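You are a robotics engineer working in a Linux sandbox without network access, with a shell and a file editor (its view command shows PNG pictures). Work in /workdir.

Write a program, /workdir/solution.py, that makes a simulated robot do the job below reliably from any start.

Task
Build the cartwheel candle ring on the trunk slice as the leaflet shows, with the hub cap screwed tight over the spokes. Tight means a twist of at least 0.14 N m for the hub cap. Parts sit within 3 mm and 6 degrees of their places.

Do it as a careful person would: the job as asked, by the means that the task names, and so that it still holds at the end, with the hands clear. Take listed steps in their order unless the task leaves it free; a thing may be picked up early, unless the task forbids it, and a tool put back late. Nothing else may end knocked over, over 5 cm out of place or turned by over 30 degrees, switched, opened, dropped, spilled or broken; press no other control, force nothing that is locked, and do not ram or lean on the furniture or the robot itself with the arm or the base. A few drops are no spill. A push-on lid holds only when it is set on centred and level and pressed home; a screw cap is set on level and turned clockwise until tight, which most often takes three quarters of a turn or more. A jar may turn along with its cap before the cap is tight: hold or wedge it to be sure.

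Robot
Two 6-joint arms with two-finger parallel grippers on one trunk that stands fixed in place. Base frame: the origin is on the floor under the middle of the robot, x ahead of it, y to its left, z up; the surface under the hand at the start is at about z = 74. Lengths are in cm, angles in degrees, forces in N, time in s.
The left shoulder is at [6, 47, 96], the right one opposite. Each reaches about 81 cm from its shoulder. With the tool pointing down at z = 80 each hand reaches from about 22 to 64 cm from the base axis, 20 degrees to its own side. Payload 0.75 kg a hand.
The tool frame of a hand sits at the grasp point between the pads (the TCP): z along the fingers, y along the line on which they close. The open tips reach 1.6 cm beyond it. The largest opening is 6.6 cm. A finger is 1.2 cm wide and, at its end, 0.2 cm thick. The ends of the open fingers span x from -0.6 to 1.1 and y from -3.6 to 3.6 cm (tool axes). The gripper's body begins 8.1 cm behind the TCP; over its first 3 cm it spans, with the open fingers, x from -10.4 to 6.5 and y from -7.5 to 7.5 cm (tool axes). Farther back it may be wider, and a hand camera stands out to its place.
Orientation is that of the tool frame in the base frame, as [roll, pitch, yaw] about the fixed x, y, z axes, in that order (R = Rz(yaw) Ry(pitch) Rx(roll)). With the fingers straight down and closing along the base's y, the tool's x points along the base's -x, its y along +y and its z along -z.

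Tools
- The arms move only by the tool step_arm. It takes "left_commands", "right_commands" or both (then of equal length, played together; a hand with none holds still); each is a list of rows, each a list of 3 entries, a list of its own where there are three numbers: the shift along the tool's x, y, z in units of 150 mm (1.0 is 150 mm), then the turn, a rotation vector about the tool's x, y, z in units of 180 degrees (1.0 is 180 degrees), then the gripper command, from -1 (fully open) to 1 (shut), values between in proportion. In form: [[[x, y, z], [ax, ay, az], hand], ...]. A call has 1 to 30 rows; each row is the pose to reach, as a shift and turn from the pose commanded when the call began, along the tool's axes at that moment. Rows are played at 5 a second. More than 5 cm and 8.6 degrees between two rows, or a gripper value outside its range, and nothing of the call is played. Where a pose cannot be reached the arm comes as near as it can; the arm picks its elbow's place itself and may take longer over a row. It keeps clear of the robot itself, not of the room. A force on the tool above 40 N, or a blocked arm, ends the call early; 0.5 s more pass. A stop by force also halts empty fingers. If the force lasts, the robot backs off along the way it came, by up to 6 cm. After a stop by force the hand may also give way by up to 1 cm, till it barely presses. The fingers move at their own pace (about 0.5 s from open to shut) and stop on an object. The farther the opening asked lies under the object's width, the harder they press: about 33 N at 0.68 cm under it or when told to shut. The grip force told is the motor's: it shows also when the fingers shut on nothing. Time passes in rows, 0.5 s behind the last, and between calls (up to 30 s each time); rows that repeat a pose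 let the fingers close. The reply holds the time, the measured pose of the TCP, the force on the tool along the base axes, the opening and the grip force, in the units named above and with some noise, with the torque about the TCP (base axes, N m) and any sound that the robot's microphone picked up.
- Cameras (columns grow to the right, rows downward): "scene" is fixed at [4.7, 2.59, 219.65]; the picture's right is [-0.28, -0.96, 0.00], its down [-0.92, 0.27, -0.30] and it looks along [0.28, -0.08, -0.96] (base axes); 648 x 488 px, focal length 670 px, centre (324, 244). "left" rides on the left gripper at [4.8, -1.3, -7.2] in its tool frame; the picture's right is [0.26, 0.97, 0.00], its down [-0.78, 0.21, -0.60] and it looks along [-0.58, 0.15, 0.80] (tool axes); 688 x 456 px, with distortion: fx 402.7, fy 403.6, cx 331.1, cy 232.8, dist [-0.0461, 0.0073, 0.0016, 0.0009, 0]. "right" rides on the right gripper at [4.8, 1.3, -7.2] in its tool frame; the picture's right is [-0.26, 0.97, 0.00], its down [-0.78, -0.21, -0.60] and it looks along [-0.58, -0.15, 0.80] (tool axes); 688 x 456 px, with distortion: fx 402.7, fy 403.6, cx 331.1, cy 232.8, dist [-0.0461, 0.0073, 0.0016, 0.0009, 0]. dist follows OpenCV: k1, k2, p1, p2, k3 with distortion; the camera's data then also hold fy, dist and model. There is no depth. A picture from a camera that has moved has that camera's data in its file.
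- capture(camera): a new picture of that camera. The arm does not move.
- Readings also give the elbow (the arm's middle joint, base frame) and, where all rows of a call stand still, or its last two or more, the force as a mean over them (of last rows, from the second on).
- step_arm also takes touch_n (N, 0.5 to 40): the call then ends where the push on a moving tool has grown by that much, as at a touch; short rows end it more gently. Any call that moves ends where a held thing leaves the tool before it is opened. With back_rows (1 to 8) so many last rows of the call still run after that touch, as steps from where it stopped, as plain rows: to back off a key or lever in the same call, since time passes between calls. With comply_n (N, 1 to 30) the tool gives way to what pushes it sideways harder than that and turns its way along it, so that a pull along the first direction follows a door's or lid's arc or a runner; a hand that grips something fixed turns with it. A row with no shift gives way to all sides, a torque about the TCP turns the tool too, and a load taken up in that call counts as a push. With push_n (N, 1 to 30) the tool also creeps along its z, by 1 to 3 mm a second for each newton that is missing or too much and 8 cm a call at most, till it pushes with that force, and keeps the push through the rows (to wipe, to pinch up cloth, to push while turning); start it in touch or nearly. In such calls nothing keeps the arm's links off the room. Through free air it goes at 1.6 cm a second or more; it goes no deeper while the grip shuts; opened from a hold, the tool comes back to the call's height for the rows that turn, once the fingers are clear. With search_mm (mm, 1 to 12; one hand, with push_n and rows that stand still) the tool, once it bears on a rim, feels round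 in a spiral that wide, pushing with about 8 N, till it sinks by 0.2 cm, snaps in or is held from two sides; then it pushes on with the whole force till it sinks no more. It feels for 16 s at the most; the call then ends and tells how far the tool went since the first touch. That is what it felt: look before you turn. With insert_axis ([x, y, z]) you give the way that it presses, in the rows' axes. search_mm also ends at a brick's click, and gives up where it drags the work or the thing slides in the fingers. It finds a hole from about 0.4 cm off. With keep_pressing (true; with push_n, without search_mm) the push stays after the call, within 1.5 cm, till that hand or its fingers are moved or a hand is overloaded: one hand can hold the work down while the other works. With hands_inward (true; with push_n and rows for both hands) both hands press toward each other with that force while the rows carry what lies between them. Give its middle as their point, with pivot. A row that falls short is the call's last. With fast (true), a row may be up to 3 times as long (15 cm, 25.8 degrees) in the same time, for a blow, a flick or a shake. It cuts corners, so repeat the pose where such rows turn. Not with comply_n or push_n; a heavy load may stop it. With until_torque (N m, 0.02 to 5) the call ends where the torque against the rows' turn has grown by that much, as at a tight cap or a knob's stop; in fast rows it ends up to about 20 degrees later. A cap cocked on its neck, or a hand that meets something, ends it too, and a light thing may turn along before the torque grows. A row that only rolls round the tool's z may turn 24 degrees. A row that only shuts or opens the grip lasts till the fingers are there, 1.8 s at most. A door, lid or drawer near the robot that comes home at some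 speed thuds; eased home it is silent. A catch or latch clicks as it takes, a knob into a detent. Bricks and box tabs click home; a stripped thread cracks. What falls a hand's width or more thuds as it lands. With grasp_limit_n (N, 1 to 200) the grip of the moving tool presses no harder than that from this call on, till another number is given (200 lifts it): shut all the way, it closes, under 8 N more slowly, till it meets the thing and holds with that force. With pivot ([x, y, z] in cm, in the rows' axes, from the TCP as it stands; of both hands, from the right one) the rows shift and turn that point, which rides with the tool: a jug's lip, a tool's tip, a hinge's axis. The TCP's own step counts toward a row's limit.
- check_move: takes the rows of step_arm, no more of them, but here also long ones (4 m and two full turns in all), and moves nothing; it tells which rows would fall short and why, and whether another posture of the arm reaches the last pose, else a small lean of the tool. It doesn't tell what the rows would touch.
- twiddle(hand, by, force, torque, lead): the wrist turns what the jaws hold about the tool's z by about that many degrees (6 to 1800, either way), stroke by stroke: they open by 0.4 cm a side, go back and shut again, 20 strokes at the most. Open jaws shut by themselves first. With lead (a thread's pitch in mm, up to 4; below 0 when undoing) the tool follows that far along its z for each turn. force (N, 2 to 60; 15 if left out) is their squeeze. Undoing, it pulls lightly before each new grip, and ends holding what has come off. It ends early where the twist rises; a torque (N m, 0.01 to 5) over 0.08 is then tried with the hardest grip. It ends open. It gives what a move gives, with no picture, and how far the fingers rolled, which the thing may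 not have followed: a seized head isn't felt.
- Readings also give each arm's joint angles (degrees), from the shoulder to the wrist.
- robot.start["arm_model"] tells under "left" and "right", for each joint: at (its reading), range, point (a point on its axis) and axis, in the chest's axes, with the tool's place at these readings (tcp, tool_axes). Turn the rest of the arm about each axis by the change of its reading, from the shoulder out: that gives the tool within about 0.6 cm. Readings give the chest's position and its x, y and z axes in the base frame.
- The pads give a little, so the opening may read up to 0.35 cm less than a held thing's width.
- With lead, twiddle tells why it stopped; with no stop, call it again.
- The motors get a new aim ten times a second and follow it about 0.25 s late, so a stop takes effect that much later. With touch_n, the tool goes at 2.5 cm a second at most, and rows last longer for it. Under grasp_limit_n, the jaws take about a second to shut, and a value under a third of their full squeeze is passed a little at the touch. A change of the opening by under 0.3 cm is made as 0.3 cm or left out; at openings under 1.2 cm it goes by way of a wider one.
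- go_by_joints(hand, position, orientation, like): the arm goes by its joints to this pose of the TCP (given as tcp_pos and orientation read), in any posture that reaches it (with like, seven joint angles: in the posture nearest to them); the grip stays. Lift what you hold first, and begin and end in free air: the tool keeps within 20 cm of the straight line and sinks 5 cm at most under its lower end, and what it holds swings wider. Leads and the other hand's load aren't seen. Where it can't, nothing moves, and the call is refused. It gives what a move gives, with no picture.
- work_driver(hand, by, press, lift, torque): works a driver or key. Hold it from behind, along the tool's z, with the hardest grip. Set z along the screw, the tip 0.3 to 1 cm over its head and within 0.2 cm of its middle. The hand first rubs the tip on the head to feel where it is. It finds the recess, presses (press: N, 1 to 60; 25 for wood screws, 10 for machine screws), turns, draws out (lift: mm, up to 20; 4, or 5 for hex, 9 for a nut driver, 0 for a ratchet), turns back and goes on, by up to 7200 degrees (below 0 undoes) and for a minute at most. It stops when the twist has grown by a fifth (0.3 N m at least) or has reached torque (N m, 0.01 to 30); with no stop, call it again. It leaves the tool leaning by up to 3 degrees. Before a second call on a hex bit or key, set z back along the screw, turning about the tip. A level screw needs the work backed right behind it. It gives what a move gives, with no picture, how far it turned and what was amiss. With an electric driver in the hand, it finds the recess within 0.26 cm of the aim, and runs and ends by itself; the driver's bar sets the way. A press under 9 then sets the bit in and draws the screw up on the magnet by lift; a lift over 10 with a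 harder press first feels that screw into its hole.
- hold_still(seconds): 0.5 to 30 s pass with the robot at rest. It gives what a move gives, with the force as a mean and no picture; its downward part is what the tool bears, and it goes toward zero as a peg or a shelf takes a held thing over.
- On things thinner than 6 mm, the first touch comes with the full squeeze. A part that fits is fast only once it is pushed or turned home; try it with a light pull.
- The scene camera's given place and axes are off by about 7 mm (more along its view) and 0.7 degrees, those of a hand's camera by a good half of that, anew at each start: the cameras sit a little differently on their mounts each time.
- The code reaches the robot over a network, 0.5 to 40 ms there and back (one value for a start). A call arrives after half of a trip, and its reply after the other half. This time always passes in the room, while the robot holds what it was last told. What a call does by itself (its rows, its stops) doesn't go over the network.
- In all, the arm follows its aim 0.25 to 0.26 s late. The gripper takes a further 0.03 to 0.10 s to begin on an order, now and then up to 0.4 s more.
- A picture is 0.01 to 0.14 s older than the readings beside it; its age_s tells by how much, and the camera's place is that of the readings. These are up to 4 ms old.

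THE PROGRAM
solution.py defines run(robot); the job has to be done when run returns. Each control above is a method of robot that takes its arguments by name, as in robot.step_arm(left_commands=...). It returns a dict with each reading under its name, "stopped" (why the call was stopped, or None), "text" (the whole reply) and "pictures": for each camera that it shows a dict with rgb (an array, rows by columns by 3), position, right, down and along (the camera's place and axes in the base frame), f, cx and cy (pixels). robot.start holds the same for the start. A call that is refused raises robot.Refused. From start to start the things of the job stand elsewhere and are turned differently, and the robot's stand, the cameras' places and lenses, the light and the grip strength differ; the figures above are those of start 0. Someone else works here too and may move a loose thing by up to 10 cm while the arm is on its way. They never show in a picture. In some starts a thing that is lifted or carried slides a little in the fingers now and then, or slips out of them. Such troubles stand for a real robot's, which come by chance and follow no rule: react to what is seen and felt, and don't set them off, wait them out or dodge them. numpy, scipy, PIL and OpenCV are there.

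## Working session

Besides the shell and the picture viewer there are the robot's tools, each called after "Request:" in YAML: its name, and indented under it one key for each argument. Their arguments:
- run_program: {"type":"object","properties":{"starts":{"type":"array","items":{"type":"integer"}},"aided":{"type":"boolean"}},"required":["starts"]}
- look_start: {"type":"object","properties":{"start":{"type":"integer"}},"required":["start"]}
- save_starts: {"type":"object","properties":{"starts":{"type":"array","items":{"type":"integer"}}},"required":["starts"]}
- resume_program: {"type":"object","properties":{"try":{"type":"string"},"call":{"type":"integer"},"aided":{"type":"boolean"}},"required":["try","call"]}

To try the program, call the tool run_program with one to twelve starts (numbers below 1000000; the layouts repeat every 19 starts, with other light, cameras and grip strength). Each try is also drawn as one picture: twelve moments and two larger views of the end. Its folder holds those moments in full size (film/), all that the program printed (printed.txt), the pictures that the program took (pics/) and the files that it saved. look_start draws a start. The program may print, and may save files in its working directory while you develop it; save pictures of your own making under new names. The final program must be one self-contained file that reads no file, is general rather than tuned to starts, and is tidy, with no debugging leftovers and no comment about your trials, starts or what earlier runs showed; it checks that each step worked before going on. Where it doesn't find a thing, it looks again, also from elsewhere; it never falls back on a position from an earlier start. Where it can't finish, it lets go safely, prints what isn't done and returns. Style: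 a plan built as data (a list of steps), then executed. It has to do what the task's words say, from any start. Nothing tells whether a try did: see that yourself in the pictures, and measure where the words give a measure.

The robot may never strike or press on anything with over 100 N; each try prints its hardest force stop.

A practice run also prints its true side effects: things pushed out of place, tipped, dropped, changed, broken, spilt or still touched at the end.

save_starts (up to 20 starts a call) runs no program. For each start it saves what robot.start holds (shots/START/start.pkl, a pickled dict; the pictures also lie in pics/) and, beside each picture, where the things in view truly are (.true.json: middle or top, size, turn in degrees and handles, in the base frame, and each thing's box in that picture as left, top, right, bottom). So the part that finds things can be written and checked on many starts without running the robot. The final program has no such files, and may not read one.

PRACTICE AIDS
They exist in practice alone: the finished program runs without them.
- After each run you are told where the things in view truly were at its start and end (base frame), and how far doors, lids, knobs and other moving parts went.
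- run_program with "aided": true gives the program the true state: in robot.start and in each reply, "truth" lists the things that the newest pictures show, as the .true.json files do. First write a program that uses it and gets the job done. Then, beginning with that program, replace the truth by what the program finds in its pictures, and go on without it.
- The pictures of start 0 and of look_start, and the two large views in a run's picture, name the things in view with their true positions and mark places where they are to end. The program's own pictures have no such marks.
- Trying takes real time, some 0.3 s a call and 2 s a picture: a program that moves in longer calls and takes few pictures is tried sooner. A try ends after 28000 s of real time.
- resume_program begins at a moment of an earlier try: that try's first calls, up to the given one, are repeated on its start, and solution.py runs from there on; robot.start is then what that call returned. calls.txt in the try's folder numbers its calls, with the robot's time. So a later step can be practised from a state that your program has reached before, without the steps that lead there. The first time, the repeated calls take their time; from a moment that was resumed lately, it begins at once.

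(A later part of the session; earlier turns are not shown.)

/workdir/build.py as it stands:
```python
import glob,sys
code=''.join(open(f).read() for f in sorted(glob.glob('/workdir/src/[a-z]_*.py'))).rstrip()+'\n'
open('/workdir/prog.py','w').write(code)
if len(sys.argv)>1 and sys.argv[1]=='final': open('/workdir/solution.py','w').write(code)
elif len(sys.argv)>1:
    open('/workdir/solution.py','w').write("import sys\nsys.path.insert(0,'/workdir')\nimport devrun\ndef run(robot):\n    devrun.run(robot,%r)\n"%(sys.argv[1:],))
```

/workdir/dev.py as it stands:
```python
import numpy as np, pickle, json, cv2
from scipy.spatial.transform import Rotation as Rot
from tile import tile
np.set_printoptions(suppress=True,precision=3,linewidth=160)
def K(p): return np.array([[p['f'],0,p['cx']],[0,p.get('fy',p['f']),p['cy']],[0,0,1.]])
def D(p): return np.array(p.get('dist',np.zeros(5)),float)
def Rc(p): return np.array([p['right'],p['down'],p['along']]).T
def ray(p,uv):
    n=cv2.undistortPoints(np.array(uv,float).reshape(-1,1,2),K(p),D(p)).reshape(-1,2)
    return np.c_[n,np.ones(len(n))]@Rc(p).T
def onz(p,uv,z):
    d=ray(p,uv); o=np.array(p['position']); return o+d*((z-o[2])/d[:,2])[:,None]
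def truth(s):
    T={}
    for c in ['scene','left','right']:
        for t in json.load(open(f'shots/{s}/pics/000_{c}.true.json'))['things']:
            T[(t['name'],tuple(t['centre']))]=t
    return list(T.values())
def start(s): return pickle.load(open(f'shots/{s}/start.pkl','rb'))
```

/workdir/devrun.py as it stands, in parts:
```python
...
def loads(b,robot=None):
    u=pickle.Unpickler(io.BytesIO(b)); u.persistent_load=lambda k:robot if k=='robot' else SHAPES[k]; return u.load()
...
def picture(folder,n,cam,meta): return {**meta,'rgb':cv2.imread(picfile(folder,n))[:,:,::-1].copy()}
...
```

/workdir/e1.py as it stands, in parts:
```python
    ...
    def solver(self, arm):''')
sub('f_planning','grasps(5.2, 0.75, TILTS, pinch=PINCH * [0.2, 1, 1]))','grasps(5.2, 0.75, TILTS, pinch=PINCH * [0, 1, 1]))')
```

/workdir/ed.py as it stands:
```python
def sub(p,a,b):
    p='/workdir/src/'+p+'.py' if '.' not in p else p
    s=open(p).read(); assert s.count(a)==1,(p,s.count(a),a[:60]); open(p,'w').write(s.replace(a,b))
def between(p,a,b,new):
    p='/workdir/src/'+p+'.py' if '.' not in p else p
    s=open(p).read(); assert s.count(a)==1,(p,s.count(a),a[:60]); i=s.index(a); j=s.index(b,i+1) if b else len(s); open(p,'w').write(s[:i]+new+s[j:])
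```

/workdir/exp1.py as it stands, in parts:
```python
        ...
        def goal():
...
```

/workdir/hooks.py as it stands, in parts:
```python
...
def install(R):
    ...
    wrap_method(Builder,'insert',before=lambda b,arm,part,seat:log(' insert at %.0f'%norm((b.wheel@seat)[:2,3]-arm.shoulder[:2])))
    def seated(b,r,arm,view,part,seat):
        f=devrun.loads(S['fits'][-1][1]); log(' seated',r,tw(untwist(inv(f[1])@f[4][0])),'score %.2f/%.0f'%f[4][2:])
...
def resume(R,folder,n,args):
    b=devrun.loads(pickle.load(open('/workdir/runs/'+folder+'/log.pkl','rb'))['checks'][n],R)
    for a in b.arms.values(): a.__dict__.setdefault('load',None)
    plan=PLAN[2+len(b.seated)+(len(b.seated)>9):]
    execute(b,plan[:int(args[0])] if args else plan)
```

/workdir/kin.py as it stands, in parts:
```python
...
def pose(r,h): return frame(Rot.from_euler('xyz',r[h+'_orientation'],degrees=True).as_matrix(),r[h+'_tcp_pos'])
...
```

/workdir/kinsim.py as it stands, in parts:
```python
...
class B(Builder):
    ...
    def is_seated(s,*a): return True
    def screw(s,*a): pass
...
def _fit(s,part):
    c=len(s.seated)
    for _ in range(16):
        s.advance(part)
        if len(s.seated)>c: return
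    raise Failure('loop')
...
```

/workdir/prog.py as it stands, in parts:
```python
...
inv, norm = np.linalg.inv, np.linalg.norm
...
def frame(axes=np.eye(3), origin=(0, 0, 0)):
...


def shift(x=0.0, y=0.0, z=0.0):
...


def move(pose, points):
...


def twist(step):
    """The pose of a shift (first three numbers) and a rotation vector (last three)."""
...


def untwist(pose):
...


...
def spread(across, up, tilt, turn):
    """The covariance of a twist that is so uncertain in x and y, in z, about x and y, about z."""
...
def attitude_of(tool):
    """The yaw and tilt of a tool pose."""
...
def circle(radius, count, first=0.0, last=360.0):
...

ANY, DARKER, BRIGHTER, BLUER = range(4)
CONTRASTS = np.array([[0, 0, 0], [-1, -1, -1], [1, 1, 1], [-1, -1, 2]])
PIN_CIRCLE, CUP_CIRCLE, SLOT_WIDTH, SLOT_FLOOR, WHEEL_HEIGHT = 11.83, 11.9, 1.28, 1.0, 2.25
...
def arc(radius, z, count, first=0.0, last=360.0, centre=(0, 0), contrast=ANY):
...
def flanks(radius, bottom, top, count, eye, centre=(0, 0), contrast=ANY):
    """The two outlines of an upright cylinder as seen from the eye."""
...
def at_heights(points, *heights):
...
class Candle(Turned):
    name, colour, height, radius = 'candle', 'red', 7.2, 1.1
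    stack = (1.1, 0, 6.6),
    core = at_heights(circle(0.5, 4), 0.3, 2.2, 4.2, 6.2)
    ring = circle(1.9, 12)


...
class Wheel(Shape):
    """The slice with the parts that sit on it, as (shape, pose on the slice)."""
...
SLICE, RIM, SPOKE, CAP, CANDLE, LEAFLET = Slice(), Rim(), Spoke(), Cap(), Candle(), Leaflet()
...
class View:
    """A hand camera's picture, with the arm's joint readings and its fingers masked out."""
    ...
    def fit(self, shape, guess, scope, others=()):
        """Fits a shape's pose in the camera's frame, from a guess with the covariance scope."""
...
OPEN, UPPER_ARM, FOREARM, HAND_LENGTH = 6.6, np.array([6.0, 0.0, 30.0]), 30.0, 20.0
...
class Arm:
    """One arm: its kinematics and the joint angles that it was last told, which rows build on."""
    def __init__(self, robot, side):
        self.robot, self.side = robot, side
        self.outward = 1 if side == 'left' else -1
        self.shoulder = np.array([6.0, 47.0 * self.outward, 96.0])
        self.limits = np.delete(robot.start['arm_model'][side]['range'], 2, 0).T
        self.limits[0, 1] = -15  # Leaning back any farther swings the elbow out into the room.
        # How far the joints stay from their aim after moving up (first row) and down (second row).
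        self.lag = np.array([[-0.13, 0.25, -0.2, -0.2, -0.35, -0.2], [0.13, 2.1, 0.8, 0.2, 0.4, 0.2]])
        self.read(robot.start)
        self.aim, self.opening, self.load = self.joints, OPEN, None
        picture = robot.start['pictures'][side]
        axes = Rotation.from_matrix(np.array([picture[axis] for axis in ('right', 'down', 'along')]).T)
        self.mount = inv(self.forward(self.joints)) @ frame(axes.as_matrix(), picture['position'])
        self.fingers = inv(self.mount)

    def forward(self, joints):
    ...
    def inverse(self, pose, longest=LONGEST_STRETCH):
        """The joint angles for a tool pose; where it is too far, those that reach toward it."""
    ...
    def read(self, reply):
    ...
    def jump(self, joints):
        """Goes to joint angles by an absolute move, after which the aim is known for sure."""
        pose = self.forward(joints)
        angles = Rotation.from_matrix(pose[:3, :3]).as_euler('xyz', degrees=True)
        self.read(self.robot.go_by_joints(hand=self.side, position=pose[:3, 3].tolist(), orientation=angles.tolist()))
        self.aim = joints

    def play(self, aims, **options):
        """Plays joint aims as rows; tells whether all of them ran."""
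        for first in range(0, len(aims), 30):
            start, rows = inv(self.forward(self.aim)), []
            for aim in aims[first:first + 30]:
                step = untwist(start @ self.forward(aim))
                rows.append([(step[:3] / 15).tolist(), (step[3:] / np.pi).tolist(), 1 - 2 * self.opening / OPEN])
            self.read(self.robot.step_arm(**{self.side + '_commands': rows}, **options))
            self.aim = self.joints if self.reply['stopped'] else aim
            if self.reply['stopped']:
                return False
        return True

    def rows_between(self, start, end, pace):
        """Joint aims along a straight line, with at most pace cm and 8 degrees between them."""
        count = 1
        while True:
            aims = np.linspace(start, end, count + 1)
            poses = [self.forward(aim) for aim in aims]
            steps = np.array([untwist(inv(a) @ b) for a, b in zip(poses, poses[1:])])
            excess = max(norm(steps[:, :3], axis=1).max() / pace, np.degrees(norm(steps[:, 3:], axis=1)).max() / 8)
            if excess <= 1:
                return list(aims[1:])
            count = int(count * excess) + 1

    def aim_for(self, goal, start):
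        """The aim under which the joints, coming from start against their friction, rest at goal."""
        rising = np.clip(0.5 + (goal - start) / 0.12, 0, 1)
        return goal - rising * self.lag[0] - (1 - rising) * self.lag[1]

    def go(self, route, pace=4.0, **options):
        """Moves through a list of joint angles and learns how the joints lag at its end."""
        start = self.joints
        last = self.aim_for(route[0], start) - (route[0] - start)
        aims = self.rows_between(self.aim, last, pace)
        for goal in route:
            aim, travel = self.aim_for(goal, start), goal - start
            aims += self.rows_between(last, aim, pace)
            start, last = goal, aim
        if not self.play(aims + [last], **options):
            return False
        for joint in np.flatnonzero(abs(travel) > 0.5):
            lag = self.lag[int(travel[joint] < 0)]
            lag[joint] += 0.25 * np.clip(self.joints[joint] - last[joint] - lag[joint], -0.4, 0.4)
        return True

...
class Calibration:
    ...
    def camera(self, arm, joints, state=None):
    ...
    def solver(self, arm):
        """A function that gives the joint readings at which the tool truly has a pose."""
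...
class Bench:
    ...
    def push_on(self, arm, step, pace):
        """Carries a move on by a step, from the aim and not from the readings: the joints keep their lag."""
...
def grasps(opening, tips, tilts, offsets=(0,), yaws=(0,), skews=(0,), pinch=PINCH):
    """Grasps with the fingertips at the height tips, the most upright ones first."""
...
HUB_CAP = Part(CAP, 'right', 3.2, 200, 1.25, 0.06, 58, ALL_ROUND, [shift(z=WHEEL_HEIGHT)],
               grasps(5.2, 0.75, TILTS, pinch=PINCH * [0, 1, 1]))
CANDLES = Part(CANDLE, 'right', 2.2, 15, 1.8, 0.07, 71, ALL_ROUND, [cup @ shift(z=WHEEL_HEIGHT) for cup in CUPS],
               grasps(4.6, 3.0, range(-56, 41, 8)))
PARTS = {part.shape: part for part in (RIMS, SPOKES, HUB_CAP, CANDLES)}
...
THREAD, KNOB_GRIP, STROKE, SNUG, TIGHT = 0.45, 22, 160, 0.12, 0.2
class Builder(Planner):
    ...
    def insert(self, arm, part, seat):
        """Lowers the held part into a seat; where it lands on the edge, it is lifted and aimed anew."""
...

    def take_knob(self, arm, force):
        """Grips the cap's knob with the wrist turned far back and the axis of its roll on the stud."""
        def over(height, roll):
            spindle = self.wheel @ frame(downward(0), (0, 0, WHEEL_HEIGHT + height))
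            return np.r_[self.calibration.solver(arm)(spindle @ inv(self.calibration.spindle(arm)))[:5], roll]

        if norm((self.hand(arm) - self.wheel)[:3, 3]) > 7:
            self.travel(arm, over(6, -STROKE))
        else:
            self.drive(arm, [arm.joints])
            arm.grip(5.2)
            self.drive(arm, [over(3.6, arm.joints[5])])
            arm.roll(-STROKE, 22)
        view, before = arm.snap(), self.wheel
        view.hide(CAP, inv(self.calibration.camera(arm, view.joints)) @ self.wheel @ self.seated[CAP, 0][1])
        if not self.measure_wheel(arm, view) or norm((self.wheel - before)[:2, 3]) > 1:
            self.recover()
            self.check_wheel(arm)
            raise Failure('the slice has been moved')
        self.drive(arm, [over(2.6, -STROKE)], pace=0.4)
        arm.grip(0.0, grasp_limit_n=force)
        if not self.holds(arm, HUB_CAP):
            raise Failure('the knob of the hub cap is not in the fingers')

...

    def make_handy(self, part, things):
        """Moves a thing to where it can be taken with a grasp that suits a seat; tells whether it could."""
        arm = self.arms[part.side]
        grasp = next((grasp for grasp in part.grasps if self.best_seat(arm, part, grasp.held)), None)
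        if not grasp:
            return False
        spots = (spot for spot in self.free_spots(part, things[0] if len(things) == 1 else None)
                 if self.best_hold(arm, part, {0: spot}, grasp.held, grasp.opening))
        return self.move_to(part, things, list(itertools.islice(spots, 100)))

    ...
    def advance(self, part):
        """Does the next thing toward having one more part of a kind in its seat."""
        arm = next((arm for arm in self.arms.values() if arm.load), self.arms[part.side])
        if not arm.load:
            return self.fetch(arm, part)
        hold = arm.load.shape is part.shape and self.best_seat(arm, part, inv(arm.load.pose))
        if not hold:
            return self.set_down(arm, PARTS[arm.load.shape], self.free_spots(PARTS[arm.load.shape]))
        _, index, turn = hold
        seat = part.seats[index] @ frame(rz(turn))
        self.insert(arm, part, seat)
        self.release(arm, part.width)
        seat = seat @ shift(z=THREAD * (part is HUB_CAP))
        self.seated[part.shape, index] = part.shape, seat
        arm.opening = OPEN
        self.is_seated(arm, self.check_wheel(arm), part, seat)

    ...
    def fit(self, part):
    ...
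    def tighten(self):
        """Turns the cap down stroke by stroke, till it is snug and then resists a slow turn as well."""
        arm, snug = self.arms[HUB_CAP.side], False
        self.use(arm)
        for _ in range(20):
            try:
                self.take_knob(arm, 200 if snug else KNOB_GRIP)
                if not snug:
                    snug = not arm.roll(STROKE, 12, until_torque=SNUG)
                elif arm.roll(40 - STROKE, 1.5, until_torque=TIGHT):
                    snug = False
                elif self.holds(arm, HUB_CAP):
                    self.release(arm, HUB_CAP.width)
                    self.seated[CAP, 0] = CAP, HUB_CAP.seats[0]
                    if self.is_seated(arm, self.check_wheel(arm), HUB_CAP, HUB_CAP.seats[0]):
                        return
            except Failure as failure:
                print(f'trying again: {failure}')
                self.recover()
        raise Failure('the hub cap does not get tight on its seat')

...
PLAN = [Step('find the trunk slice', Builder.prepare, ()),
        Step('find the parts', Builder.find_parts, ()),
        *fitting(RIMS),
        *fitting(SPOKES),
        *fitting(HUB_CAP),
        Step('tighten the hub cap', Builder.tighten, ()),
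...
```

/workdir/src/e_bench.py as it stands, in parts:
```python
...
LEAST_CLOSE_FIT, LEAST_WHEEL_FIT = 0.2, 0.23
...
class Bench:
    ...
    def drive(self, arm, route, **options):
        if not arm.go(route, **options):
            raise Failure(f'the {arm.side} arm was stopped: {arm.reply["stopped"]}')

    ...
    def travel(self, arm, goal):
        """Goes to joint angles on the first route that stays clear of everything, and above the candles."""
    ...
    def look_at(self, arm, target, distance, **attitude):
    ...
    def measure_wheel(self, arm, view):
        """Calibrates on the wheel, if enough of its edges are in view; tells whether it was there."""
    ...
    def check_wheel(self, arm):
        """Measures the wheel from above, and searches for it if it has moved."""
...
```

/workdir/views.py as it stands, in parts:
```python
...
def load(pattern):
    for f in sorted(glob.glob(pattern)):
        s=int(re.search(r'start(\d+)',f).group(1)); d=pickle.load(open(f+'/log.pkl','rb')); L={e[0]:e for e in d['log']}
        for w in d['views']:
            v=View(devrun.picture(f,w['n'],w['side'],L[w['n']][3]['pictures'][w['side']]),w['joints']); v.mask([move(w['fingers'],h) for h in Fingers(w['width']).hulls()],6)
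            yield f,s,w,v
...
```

```bash
cd /workdir && ls runs; cat > lagdata.py <<'E'
import pickle,sys,glob,numpy as np,prog
from prog import *
class R: pass
def data(f):
    d=pickle.load(open(f+'/log.pkl','rb'))
    if not isinstance(d,dict) or 'trace' not in d: return []
    st=pickle.load(open('/workdir/shots/0/start.pkl','rb')); r=R(); r.start=st
    arms={s:Arm(r,s) for s in ('left','right')}; cmd={}; out=[]; prev={}
    ck=None
    if d['log'] and d['log'][0][0]>1:
        n0=d['log'][0][0]-1
        if n0 not in d['checks']: return []
        import devrun
        b=devrun.loads(d['checks'][n0]); cmd={s:a.forward(a.aim) for s,a in b.arms.items()}
    for n,name,kw,rep in d['log']:
        if isinstance(rep,str) or name=='capture': continue
        if name=='go_by_joints':
            s=kw['hand']; cmd[s]=frame(Rotation.from_euler('xyz',kw['orientation'],degrees=True).as_matrix(),kw['position']); aims=[]
        elif name=='step_arm':
            s='left' if 'left_commands' in kw else 'right'
            if s not in cmd: continue
            P=[cmd[s]@twist(np.r_[np.array(x[0])*15,np.array(x[1])*np.pi]) for x in kw[s+'_commands']]
            aims=[arms[s].inverse(p,60.59) for p in [cmd[s]]+P]; cmd[s]=P[-1]
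        else: cmd.pop(kw.get('hand'),0); continue
        a=arms[s]; a.read(rep)
        if rep['stopped']: cmd[s]=a.forward(a.joints)
        elif s in prev and len(aims)>2:
            out.append(dict(run=f.split('/')[-1],n=n,side=s,q=a.joints,q0=prev[s],aim=aims[-1],aims=np.array(aims),still=abs(aims[-1]-aims[-2]).max()<1e-6,w=a.width,g=rep[s+'_grip_force'],F=rep[s+'_contact_force'],z=rep[s+'_tcp_pos'][2]))
        prev[s]=a.joints
    return out
if __name__=='__main__':
    D=[x for f in sorted(glob.glob('/workdir/runs/0*')) if glob.glob(f+'/log.pkl') and int(f.split('/')[-1][:3])>=8 for x in data(f)]
    pickle.dump(D,open('tmp/lag.pkl','wb'))
    import collections; print(collections.Counter(x['run'] for x in D))
    np.set_printoptions(suppress=True,precision=2,linewidth=170)
    for x in D:
        if x['run'].startswith('025') and (483<=x['n']<=500 or 539<=x['n']<=563): print(x['n'],x['q'].round(0),'lag',x['q']-x['aim'],'move',(x['q']-x['q0']).round(1))
E
python3 lagdata.py
```

```text
002_start0
003_start0
004_start0
004_start2
004_start7
005_start0
006_start0
007_start0
008_start17
009_start17
010_start104
010_start143
010_start186
010_start22
010_start225
010_start64
011_start2
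012_start2
013_start2
014_start2
015_start2
016_start2
017_start2
018_start2
019_start2
020_start2
021_start2
022_start2
023_start2
024_start2
025_start2
Counter({'023_start2': 200, '014_start2': 186, '015_start2': 176, '025_start2': 164, '022_start2': 154, '012_start2': 90, '021_start2': 85, '011_start2': 73, '019_start2': 42, '013_start2': 40})
483 [ 56.  -2. 123.   2.  63.  10.] lag [-0.57  0.26  0.12 -0.09 -0.3  -1.5 ] move [ -4.  -38.5  63.4   1.1 -25.7   8.9]
485 [ 51.  11. 119.   1.  50.   6.] lag [-0.37 -0.51  0.36  0.22 -0.23 -0.88] move [ -4.9  13.1  -3.6  -1.2 -13.6  -4.5]
487 [ 51.  19. 121.   1.  40.   6.] lag [-0.5  -0.66 -0.08  0.47 -0.49 -1.69] move [ -0.2   7.6   2.1   0.2 -10.    0.1]
488 [ 51.  19. 121.   1.  40.   6.] lag [-0.48 -0.49 -0.15  0.41 -0.48 -1.6 ] move [ 0.   0.3 -0.1 -0.1  0.2  0.1]
489 [ 51.  19. 121.   1.  40.   6.] lag [-0.55 -0.58 -0.16  0.41 -0.48 -1.28] move [ 0.   0.  -0.   0.   0.   0.4]
490 [ 51.  19. 121.   1.  40.   6.] lag [-0.54 -0.67 -0.27  0.43 -0.28 -1.48] move [ 0.   0.  -0.1  0.   0.2 -0.1]
491 [ 51.  20. 121.   1.  41.   6.] lag [-0.5  -0.46 -0.31  0.52  0.05 -1.4 ] move [ 0.   0.2 -0.   0.1  0.3  0.1]
492 [ 51.  14. 120.   1.  45.   6.] lag [-0.15  0.33  0.43  0.12 -0.62 -0.9 ] move [-0.  -5.3 -0.8  0.1  4.1 -0.5]
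494 [50. 27. 86.  1. 69.  7.] lag [ 0.17 -0.84  0.89  0.28 -0.38 -0.53] move [ -0.2  12.5 -34.4  -0.9  24.    1.1]
496 [50. 27. 86.  0. 68.  7.] lag [ 0.08 -0.78  0.62  0.26 -0.09 -0.85] move [-0.   0.6 -0.1 -0.1 -0.7  0. ]
498 [50. 28. 86.  0. 67.  7.] lag [ 0.01 -0.66 -0.1   0.25 -0.11 -0.74] move [-0.1  0.8  0.1 -0.  -1.1 -0.1]
499 [50. 27. 86.  0. 67.  7.] lag [ 0.02  0.65  0.88  0.13 -1.06 -0.89] move [ 0.  -1.3  0.1 -0.1  0.4  0.1]
500 [50. 28. 86.  1. 67.  7.] lag [-0.19 -0.6  -0.1   0.37 -0.28 -1.06] move [-0.2  1.4 -0.1  0.3 -0.6 -0.1]
539 [20. 23. 91.  2. 73.  5.] lag [-0.12  1.73 -0.71  0.75 -0.17 -1.21] move [-40.1 -15.   31.    1.4 -15.9   3.5]
541 [ 16.  65.  27.   2. 113.   1.] lag [ 0.38  3.01 -6.33  0.82  2.81 -0.22] move [ -3.3  42.5 -63.2  -0.2  39.9  -3.7]
544 [16. 58. 53.  2. 96.  2.] lag [ 0.14  2.06  0.24 -0.07  0.    0.39] move [ -0.   -5.1  18.4  -0.3 -14.3  -0.2]
545 [16. 58. 52.  2. 96.  2.] lag [ 0.14  1.89  0.56  0.1  -0.17  0.35] move [ 0.  -0.3 -0.4  0.3 -0.2 -0. ]
546 [16. 58. 52.  2. 96.  2.] lag [ 0.16  1.95 -0.11  0.18  0.11  0.37] move [ 0.   0.  -0.  -0.1  0.3 -0.1]
547 [16. 58. 53.  2. 96.  1.] lag [ 0.15  1.78  0.62 -0.01 -0.28  0.09] move [-0.  -0.2  0.7  0.  -0.4 -0.4]
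548 [16. 58. 53.  2. 96.  1.] lag [ 0.16  1.6   0.64 -0.21 -0.12  0.08] move [ 0.  -0.2  0.  -0.2  0.2 -0. ]
549 [16. 56. 53.  1. 99.  2.] lag [-0.03  2.16  0.7   0.04 -0.3  -0.24] move [-0.  -1.9 -0.3 -0.3  2.8  0.5]
551 [  53.   54.   43.   -4.   64. -162.] lag [0.04 0.19 1.38 0.13 0.04 0.3 ] move [  36.5   -1.8  -10.    -5.6  -35.  -163.4]
552 [  54.   54.   44.   -4.   60. -167.] lag [ 0.1   0.07  1.28  0.17 -0.48 -0.22] move [ 1.4  0.4  1.5 -0.3 -3.8 -5.5]
554 [  54.   54.   44.   -4.   60. -168.] lag [ 0.08  2.06  0.81  0.04 -0.03  0.14] move [-0.   0.1 -0.7  0.3 -0.3 -0.8]
556 [  54.   55.   44.   -4.   59. -168.] lag [ 0.03  0.02 -0.25  0.06  0.13 -0.21] move [-0.1  0.6  0.1 -0.2 -0.9  0.2]
557 [  54.   55.   44.   -4.   58. -168.] lag [ 0.02 -0.36 -0.21 -0.03 -0.02 -0.21] move [ 0.   0.1  0.2 -0.1 -0.7  0.1]
559 [  54.   50.   54.   -5.   50. -166.] lag [ 0.    2.33 -0.1   0.27  0.75 -0.5 ] move [ 0.1 -5.4 10.3 -0.9 -8.2  1.7]
561 [  54.   49.   57.   -6.   46. -166.] lag [-0.07  2.08  0.33  0.19  0.2   0.02] move [-0.  -0.6  2.7 -0.6 -3.5 -0.1]
562 [  54.   49.   56.   -6.   48. -166.] lag [-0.07  2.51  0.47 -0.07  0.16  0.06] move [ 0.  -0.2 -1.   0.2  1.4 -0.1]
563 [  54.   49.   56.   -6.   47. -165.] lag [-0.04  1.52 -0.26  0.03  0.81 -0.22] move [ 0.  -0.1  0.4 -0.1 -0.8  1.1]
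```

```bash
cd /workdir && python3 ov.py 025 493 497 525 550 555 594
```

```text
(no output)
```

View /workdir/tmp/a.png

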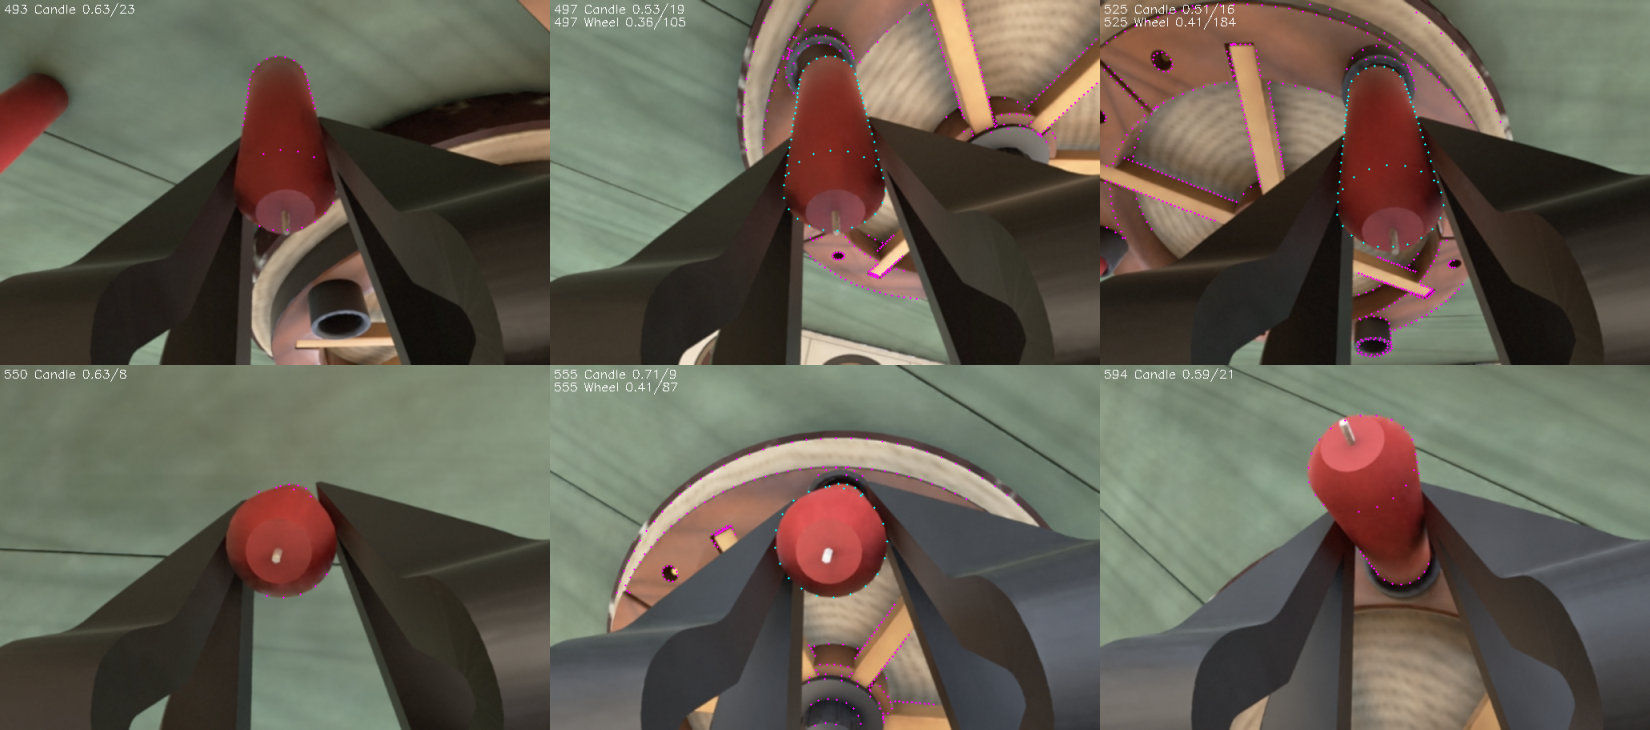

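```bash
cd /workdir && cat views.py | head -40; cat kinsim.py; cat > cgeo.py <<'E'
from views import *
f='runs/025_start2'; d=pickle.load(open(f+'/log.pkl','rb')); L={e[0]:e for e in d['log']}
V=[]
for n in (486,493,497,514,521,525,543,550,555,580,588,594):
    fs=[devrun.loads(b) for k,b in d['fits'] if k==n]; fs=[x for x in fs if x[0] is CANDLE]
    if not fs: continue
    v=View(devrun.picture(f,n,'right',L[n][3]['pictures']['right']),None); V.append((n,v,max(fs,key=lambda x:x[4][3])[4][0]))
prog.CONTRASTS=np.vstack([prog.CONTRASTS[:4],[2,-1,-1]])
class C(Candle):
    def __init__(s,zs,rt,zt): s.p=zs,rt,zt; s.stack=(1.1,0,zs),
    def edges(s,eye):
        zs,rt,zt=s.p
        return np.vstack([arc(1.1,0,30),arc(1.1,zs,30),arc(rt,zt,30),flanks(1.1,0,zs,15,eye)])
for rt,zt,zs in itertools.product((.55,.6,.65),(7.1,7.2,7.3),(6.4,6.6,6.8)):
    s=C(zs,rt,zt); print(rt,zt,zs,'%.0f'%sum(v.fit(s,p,spread(.1,.2,2,.1)).support for n,v,p in V),end=' | ')
E
python3 cgeo.py
```

```text
import glob,re,sys
from dev import *
import prog, devrun
from prog import *
NAMES={'rim piece':RIM,'wheel spoke':SPOKE,'hub cap':CAP,'red candle':CANDLE,'trunk slice':SLICE,'leaflet':LEAFLET}
def truths(s):
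    out=[]
    for t in truth(s%19):
        sh=NAMES[t['name']]; T=frame(rz(t['yaw']),[*t['centre'][:2],77.5 if sh is SLICE else 74])
        if sh is RIM: T=T@shift(2.5)
        if sh is LEAFLET: T=T@frame(rz(90))
        if not any(a is sh and norm(b[:2,3]-T[:2,3])<1 for a,b in out): out.append((sh,T))
    return out
def load(pattern):
    for f in sorted(glob.glob(pattern)):
        s=int(re.search(r'start(\d+)',f).group(1)); d=pickle.load(open(f+'/log.pkl','rb')); L={e[0]:e for e in d['log']}
        for w in d['views']:
            v=View(devrun.picture(f,w['n'],w['side'],L[w['n']][3]['pictures'][w['side']]),w['joints']); v.mask([move(w['fingers'],h) for h in Fingers(w['width']).hulls()],6)
            yield f,s,w,v
def show(v): return np.ascontiguousarray((255*(np.clip(v.image[:,:,::-1],0,255)/255.)**.7).astype(np.uint8))
"""Planner-only simulation on the 19 layouts: perfect vision and motion."""
from views import *
import time, layouts
class B(Builder):
    def __init__(s,n,jitter=0):
        class R: start=start(n)
        Builder.__init__(s,R); s.ev=[]; T=truths(n); rng=np.random.default_rng(jitter*100+n)
        W=[t for sh,t in T if sh is SLICE][0]; s.calibration.state[48:]=*W[:3,3],bearing(W[:,0]); s.w0=W
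        for sh,t in T:
            if sh is LEAFLET: s.leaflet=Thing(sh,t)
            elif sh is not SLICE: s.note(Thing(sh,t,1))
        s.T=T
        x0=min(t.outline()[:,0].min() for t in s.loose)-2.5; y0=min(W[1,3]-66,min(t.outline()[:,1].min() for t in s.loose)-4)
        s.extent=np.array([[x0,y0],[x0+69,y0+135]]); s.leaflet=s.leaflet or Thing(LEAFLET,shift(max(x0+55.5,W[0,3]+27),W[1,3],74))
        for a in s.arms.values(): a.joints=a.inverse(s.parking(a))
        s.active=s.arms['left']
    def drive(s,arm,route,**k):
        for q in route:
            if arm.slack(q)<-1: s.ev.append('!slack%.0f'%arm.slack(q))
        arm.joints=arm.aim=route[-1]
    def take_stock(s,*a): pass
    def measure_thing(s,*a): pass
    def look(s,*a): pass
    def measure_wheel(s,*a): return True
    def is_seated(s,*a): return True
    def screw(s,*a): pass
    def holds(s,*a): return True
    def survey(s,*a,**k): raise SystemExit('survey')
    def pick(s,arm,part,t):
        g=t.grasp; s.ev.append('%s%+.0f%s'%('RSKC'[list(PARTS).index(part.shape)],np.degrees(np.arctan2(-g.held[2,0],-g.held[2,2])),'~' if not np.allclose(g.pose,g.held) else '')); Builder.pick(s,arm,part,t)
    def set_down(s,*a): s.ev[-1]='('+s.ev[-1]+')'; Builder.set_down(s,*a)
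    def pull_slice(s,part):
        w=s.wheel; Builder.pull_slice(s,part); d=(s.wheel-w)[:2,3]
        if norm(d)>.1: s.ev.append('PULL%s[%.0f,%.0f]'%(s.active.side[0],*d))
def _fit(s,part):
    c=len(s.seated)
    for _ in range(16):
        s.advance(part)
        if len(s.seated)>c: return
    raise Failure('loop')
def grip(a,o,**k): a.opening=o; a.width=o or 1.5
Arm.grip=grip; Arm.snap=lambda a,*k:None
if __name__=='__main__':
    ims=[]
    for n in map(int,sys.argv[1:] or range(19)):
        t=time.time(); b=B(n); assert len(b.loose)==13
        execute(b,PLAN[2:]) if 0 else None
        try:
            for st in PLAN[2:-1]: _fit(b,*st.arguments)
        except Failure as e: b.ev.append('FAIL %s'%e); ims.append(layouts.draw(b.obstacles(),str(n)))
        print(n,' '.join(b.ev),'%.0fs'%(time.time()-t),flush=True)
    if ims: cv2.imwrite('tmp/a.png',tile(ims,4))
0.55 7.1 6.4 423 | 0.55 7.1 6.6 428 | 0.55 7.1 6.8 384 | 0.55 7.2 6.4 418 | 0.55 7.2 6.6 404 | 0.55 7.2 6.8 386 | 0.55 7.3 6.4 400 | 0.55 7.3 6.6 412 | 0.55 7.3 6.8 401 | 0.6 7.1 6.4 523 | 0.6 7.1 6.6 502 | 0.6 7.1 6.8 474 | 0.6 7.2 6.4 489 | 0.6 7.2 6.6 581 | 0.6 7.2 6.8 468 | 0.6 7.3 6.4 457 | 0.6 7.3 6.6 486 | 0.6 7.3 6.8 464 | 0.65 7.1 6.4 427 | 0.65 7.1 6.6 411 | 0.65 7.1 6.8 386 | 0.65 7.2 6.4 415 | 0.65 7.2 6.6 380 | 0.65 7.2 6.8 392 | 0.65 7.3 6.4 419 | 0.65 7.3 6.6 438 | 0.65 7.3 6.8 391 | 
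```

```bash
cd /workdir && cat > lagfit.py <<'E'
import pickle,numpy as np
from prog import *
np.set_printoptions(suppress=True,precision=2,linewidth=170)
D=pickle.load(open('tmp/lag.pkl','rb'))
stops={}
import glob
for r in set(x['run'] for x in D):
    L=pickle.load(open('runs/'+r+'/log.pkl','rb'))['log']; stops[r]=min([e[0] for e in L if isinstance(e[3],dict) and e[3].get('stopped')]+[1e9])
D=[x for x in D if x['still'] and x['n']<stops[x['run']]]
for j in (0,1,2,3,4,5):
  for sgn in (1,-1):
    S=[]
    for x in D:
        a=x['aims'][:,j]; d=np.diff(a)
        # last monotone run of the aim
        k=len(d)-1; tot=0
        while k>=0 and d[k]*sgn>=-1e-3: tot+=d[k]*sgn; k-=1
        if tot>(3 if j==1 else 1.6) and (x['q'][j]-x['q0'][j])*sgn>.7:
            q=np.radians(x['q']); h=Arm.forward(type('A',(),{'shoulder':np.zeros(3)}),np.r_[0,x['q'][1:]])[:3,2][0]
            S.append((x['q'][j]-x['aim'][j],np.sin(q[1]+.2),np.sin(q[1]+q[2]),h,abs(d[max(len(d)-2,0)])))
    S=np.array(S); y=S[:,0]; X=np.c_[np.ones(len(S)),S[:,1:]]; w=np.ones(len(S))
    for _ in range(10): c=np.linalg.lstsq(X*w[:,None],y*w,rcond=None)[0]; r=y-X@c; w=1/np.sqrt(1+(r/.3)**2)
    print(j,sgn,len(S),'med %.2f mad %.2f -> %.2f'%(np.median(y),1.48*np.median(abs(y-np.median(y))),1.48*np.median(abs(r))),'coef 1,up,fore,hand,speed',c,'n>0.6:',(abs(r)>.6).sum())
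E
python3 lagfit.py
```

```text
0 1 96 med -0.07 mad 0.20 -> 0.20 coef 1,up,fore,hand,speed [-0.66  0.49  0.16 -0.    0.08] n>0.6: 0
0 -1 57 med -0.03 mad 0.18 -> 0.13 coef 1,up,fore,hand,speed [ 1.17 -0.38 -0.83  0.05 -0.06] n>0.6: 1
1 1 150 med 0.42 mad 0.39 -> 0.36 coef 1,up,fore,hand,speed [ 0.11  0.85 -0.32  0.16 -0.02] n>0.6: 27
1 -1 146 med 2.00 mad 0.50 -> 0.23 coef 1,up,fore,hand,speed [ 0.78  1.27  0.45  0.53 -0.03] n>0.6: 10
2 1 161 med 0.07 mad 0.46 -> 0.44 coef 1,up,fore,hand,speed [-0.15 -0.09  0.29 -0.    0.02] n>0.6: 32
2 -1 139 med 0.77 mad 0.50 -> 0.50 coef 1,up,fore,hand,speed [ 0.05 -0.37  1.12  0.04 -0.04] n>0.6: 43
3 1 54 med -0.09 mad 0.15 -> 0.14 coef 1,up,fore,hand,speed [-1.35 -0.06  1.37  0.11 -0.02] n>0.6: 0
3 -1 46 med 0.13 mad 0.10 -> 0.12 coef 1,up,fore,hand,speed [ 0.06  0.12 -0.04 -0.04  0.02] n>0.6: 0
4 1 178 med -0.21 mad 0.33 -> 0.29 coef 1,up,fore,hand,speed [-0.19  0.2  -0.11  0.24 -0.03] n>0.6: 18
4 -1 185 med 0.19 mad 0.44 -> 0.42 coef 1,up,fore,hand,speed [-0.24  0.24  0.29  0.62 -0.01] n>0.6: 26
5 1 137 med -0.30 mad 0.30 -> 0.28 coef 1,up,fore,hand,speed [ 0.09 -0.38 -0.21  0.24  0.02] n>0.6: 8
5 -1 81 med 0.13 mad 0.22 -> 0.21 coef 1,up,fore,hand,speed [-1.25  0.16  1.28 -0.11  0.  ] n>0.6: 1
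```

```bash
cd /workdir && python3 - <<'E'
from ed import *
sub('d_arm','''        # How far the joints stay from their aim after moving up (first row) and down (second row).
        self.lag = np.array([[-0.13, 0.25, -0.2, -0.2, -0.35, -0.2], [0.13, 2.1, 0.8, 0.2, 0.4, 0.2]])
        self.read(robot.start)
        self.aim, self.opening, self.load = self.joints, OPEN, None
''','''        self.friction = np.array([[-0.12, -0.15, -0.05, -0.15, -0.3, -0.25], [0.1, 0.8, 0.8, 0.15, 0.3, 0.15]])
        self.read(robot.start)
        self.aim, self.opening, self.load, self.stop = self.joints, OPEN, None, None
''')
sub('d_arm','''        self.read(self.robot.go_by_joints(hand=self.side, position=pose[:3, 3].tolist(), orientation=angles.tolist()))
''','''        self.read(self.robot.go_by_joints(hand=self.side, position=pose[:3, 3].tolist(), orientation=angles.tolist(),
                                          like=np.insert(joints, 2, 0).tolist()))
''')
sub('d_arm','''        """Plays joint aims as rows; tells whether all of them ran."""''','''        """Plays joint aims as rows; tells whether all of them ran. After a stop the aim is set anew."""''')
sub('d_arm','''            self.aim = self.joints if self.reply['stopped'] else aim
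            if self.reply['stopped']:
                return False
''','''            self.aim, self.stop = aim, self.reply['stopped']
            if self.stop:
                self.jump(self.aim_for(self.joints, self.joints))
                return False
''')
sub('d_arm','''            excess = max(norm(steps[:, :3], axis=1).max() / pace, np.degrees(norm(steps[:, 3:], axis=1)).max() / 8)
''','''            excess = max(norm(steps[:, :3], axis=1).max() / pace, np.degrees(norm(steps[:, 3:], axis=1)).max() / 8,
                         abs(end - start)[:5].max() / count / 7)
''')
sub('d_arm','''    def aim_for(self, goal, start):
        """The aim under which the joints, coming from start against their friction, rest at goal."""
        rising = np.clip(0.5 + (goal - start) / 0.12, 0, 1)
        return goal - rising * self.lag[0] - (1 - rising) * self.lag[1]
''','''    def aim_for(self, goal, start):
        """The aim under which the joints, coming from start against friction and weight, rest at goal."""
        upper, lower, hand = np.sin(np.radians(np.cumsum(goal[[1, 2, 4]]) + [11, 0, 0]))
        moment = 1.27 * upper + 0.45 * lower + 0.53 * hand
        lag = self.friction + [[0, share * moment, 0, 0, 0.4 * hand, 0] for share in (0.35, 1)]
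        rising = np.clip(0.5 + (goal - start) / 0.12, 0, 1)
        return goal - rising * lag[0] - (1 - rising) * lag[1]
''')
sub('d_arm','''        for joint in np.flatnonzero(abs(travel) > 0.5):
            lag = self.lag[int(travel[joint] < 0)]
            lag[joint] += 0.25 * np.clip(self.joints[joint] - last[joint] - lag[joint], -0.4, 0.4)
''','''        self.friction += 0.25 * np.clip(self.joints - goal, -0.4, 0.4) * [travel > 0.5, travel < -0.5]
''')
s=open('src/e_bench.py').read().replace('{arm.reply["stopped"]}','{arm.stop}'); open('src/e_bench.py','w').write(s)
sub('b_shapes','''    stack = (1.1, 0, 6.6),
    core = at_heights(circle(0.5, 4), 0.3, 2.2, 4.2, 6.2)
    ring = circle(1.9, 12)
''','''    stack = (1.1, 0, 6.6), (0.6, 6.6, 7.2)
    core = at_heights(circle(0.5, 4), 0.3, 2.2, 4.2, 6.2)
    ring = circle(1.9, 12)

    def edges(self, eye):
        return np.vstack([arc(1.1, 0, 30), flanks(1.1, 0, 6.6, 15, eye, contrast=LESS_RED), arc(1.1, 6.6, 20),
                          arc(0.6, 7.2, 20)])
''')
sub('a_geometry','xxxx','xxxx') if 0 else None
sub('b_shapes','''ANY, DARKER, BRIGHTER, BLUER = range(4)
CONTRASTS = np.array([[0, 0, 0], [-1, -1, -1], [1, 1, 1], [-1, -1, 2]])''','''ANY, DARKER, BRIGHTER, BLUER, LESS_RED = range(5)
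CONTRASTS = np.array([[0, 0, 0], [-1, -1, -1], [1, 1, 1], [-1, -1, 2], [-1, 1, 1]])''')
sub('f_planning',"2.2, 15, 1.8, 0.07, 71,","2.2, 25, 1.8, 0.08, 71,")
sub('f_planning',"grasps(4.6, 3.0, range(-56, 41, 8))","grasps(4.6, 2.4, range(-56, 9, 8))")
sub('g_handling',"def take_knob(self, arm, force):","def take_knob(self, arm, height, force):")
sub('g_handling',"self.drive(arm, [over(2.6, -STROKE)], pace=0.4)","self.drive(arm, [over(height, -STROKE)], pace=0.4)")
sub('g_handling',"over(3.6, arm.joints[5])","over(3.9, arm.joints[5])")
sub('g_handling',"self.take_knob(arm, 200 if snug else KNOB_GRIP)","self.take_knob(arm, *((2.6, 200) if snug else (2.95, KNOB_GRIP)))")
sub('g_handling',"if self.is_seated(arm, self.check_wheel(arm), HUB_CAP, HUB_CAP.seats[0]):","if self.is_seated(arm, CAP, HUB_CAP.seats[0]):")
sub('g_handling',"""        arm.opening = OPEN
        self.is_seated(arm, self.check_wheel(arm), part, seat)""","""        self.is_seated(arm, part.shape, seat)""")
between('g_handling','    def is_seated','    def make_handy','''    def is_seated(self, arm, shape, seat):
        """Whether a look from one side or another shows a part in a seat."""
        arm.opening = OPEN
        others = [piece for piece in Wheel(self.seated.values()).pieces if piece[1] is not seat]
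        for turn in (0, -60, 60):
            target = move(self.wheel @ seat, np.array([0, 0, shape.height / 2]))
            view = self.look_at(arm, target, 19, yaw=attitude_of(self.hand(arm))[0] + turn, tilt=5)
            if not self.measure_wheel(arm, view):
                self.check_wheel(arm)
                continue
            wheel = inv(self.calibration.camera(arm, view.joints)) @ self.wheel
            fit = view.fit(shape, wheel @ seat, spread(0.1, 0.2, 1.5, 1), [(kind, wheel @ pose) for kind, pose in others])
            gap = untwist(inv(wheel @ seat) @ fit.pose)
            if fit.score > LEAST_CLOSE_FIT and norm(gap[:3]) < 0.22 and np.degrees(norm(gap[3:5])) < 4:
                return True
        return False

''')
sub('/workdir/hooks.py',"def seated(b,r,arm,view,part,seat):","def seated(b,r,arm,shape,seat):")
sub('/workdir/hooks.py',"for a in b.arms.values(): a.__dict__.setdefault('load',None)","for a in b.arms.values(): a.__dict__.setdefault('load',None); a.__dict__.setdefault('friction',np.array([[-0.12, -0.15, -0.05, -0.15, -0.3, -0.25], [0.1, 0.8, 0.8, 0.15, 0.3, 0.15]]))")
sub('/workdir/kinsim.py',"for st in PLAN[2:-1]: _fit(b,*st.arguments)","for st in PLAN[2:-1]:\n                if st.arguments: _fit(b,*st.arguments)")
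E
python3 build.py dev && timeout 550 python3 kinsim.py
```

```text
Traceback (most recent call last):
  File "/workdir/kinsim.py", line 50, in <module>
    if st.arguments: _fit(b,*st.arguments)
                     ~~~~^^^^^^^^^^^^^^^^^
  File "/workdir/kinsim.py", line 38, in _fit
    s.advance(part)
    ~~~~~~~~~^^^^^^
  File "/workdir/prog.py", line 1523, in advance
    self.insert(arm, part, seat)
    ~~~~~~~~~~~^^^^^^^^^^^^^^^^^
  File "/workdir/prog.py", line 1441, in insert
    self.push_on(arm, (self.wheel @ seat)[:3, :3] @ [*-miss.mean(0) / 2, part.entry - 0.55 - height()], 0.2)
    ~~~~~~~~~~~~^^^^^^^^^^^^^^^^^^^^^^^^^^^^^^^^^^^^^^^^^^^^^^^^^^^^^^^^^^^^^^^^^^^^^^^^^^^^^^^^^^^^^^^^^^^^
  File "/workdir/prog.py", line 948, in push_on
    if not arm.play(arm.rows_between(arm.aim, aim, pace) + [aim]):
           ~~~~~~~~^^^^^^^^^^^^^^^^^^^^^^^^^^^^^^^^^^^^^^^^^^^^^^
  File "/workdir/prog.py", line 676, in play
    self.read(self.robot.step_arm(**{self.side + '_commands': rows}, **options))
              ^^^^^^^^^^^^^^^^^^^
AttributeError: type object 'R' has no attribute 'step_arm'
```

```bash
cd /workdir && python3 - <<'E'
from ed import *
sub('/workdir/kinsim.py',"    def screw(s,*a): pass\n","    def push_on(s,arm,step,pace): s.drive(arm,[s.calibration.solver(arm)(shift(*step)@s.hand(arm))])\n")
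E
timeout 550 python3 kinsim.py
```

```text
0 R-0 R-24 PULLl[-4,6] R+32 PULLr[-2,-2] S-0 S-0 S-0 S+8 S+8 S-16 (K+16) K-0 C-0 C+8 C+24 3s
1 R-0 R+24 (R-0) R+32 PULLr[-3,-4] S-0 S-0 S-0 S-8 S+32~ (C-0) S+32~ K-0 C-0 C+16 C+16 14s
2 R-0 R-8 R+16 S-0 PULLr[-2,-4] S-0 PULLr[-0,-2] S-0 S+8 S-0 S+8 K-0 C-0 C-0 C+24 2s
3 R-8 (R-0) PULLl[-7,8] R+32 R+24 (C-0) PULLr[-1,-2] S-0 S-0 S-0 S-0 S+8 S+8 (K+24) K-0 C-0 C+16 C+16 9s
4 R-0 R+24 PULLl[-3,2] R-32 S+16 S+16 (S-0) PULLr[-8,-11] S+8 S-0 S-0 S+8 K-0 C-0 C+16 C+24 5s
5 R-0 R+32 PULLl[-3,3] R-32 PULLr[-8,-7] S-0 S-0 S-0 S-0 S+16 S+8 (K+24) K-0 C-0 C+16 C+24 3s
6 R-0 R-0 R+16 PULLr[-3,-1] S-0 (C-0) PULLr[0,-3] S-0 S-0 S+8 S+8 S+16 K-0 C-0 C+8 C+32 3s
7 R-0 R+16 PULLl[-5,6] (R-0) R+32 S-0 S-0 S-0 S+8 S+8 S+32~ (K+8) K-0 C-0 C-8 C+24 5s
8 R-0 R-0 R-32 PULLr[-6,-5] S-0 S-0 S-8 S-8 S+16 S+16~ (K+16) K-0 C-0 C+8 C+24 3s
9 R-16 (R-0) (S-0) PULLl[-10,9] R+32 R+24 PULLr[0,-4] S-0 S-0 S+8 S+8 S-0 S-0 K-0 C-0 C+8 C+24 8s
10 R-0 R+24 PULLl[-2,3] R-40 S+16 (C-0) (S-0) PULLr[-9,-11] S-0 S+8 S-0 S+24 S+40~ K-0 C-0 C+8 C+24 6s
11 R+8 (R-0) (S+8) PULLl[-7,7] R+24 R+32 S-0 S-0 S-0 S+8 S+16 S-0 K-0 C-0 C+16 C+24 8s
12 R-0 R+16 PULLl[-2,1] (R-0) R-32 S+8 (C-0) PULLr[-7,-9] S-0 S+8 S-0 S-0 S+16 (K+16) K-0 C-0 C+16 C+16 7s
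13 R-0 R+32 R-32 S-0 PULLr[-9,-6] S-0 S-0 S-0 S+8 S+16 K-0 C-0 C+8 C+24 2s
14 R+8 R+24 (S-0) PULLl[-4,2] (R-0) R+32 S+16 S+32 (C-0) (C-0) PULLr[-8,-13] S-0 S-0 S+8 S+8 K-0 C-0 C+8 C+24 8s
15 R-0 R+16 R+32 S-0 (C-8) (C-0) PULLr[-6,-7] S-0 S-0 S+8 S-8 S+24 (K-8) K-0 C+16 C-0 C+16 5s
16 R-0 R+24 (R-0) R+32 (C-0) PULLr[-3,-8] S-0 S-0 S-8 S+8 S-8 S+8~ K-0 C-0 C+8 C+48 6s
17 R+24 (R-0) (R-0) PULLr[-11,11] R+24 R+32 (C-0) PULLr[-3,-12] S-0 S-0 S-0 S-0 S+8 S+24~ (K+32) K-0 C-0 C+8 C+24 12s
18 R-0 R+16 R-32 S-0 S+8 PULLr[-5,-6] (C-0) PULLr[-2,-1] S-0 S-8 S+16 S+8~ K-0 C-0 C+16 C+24 4s
```

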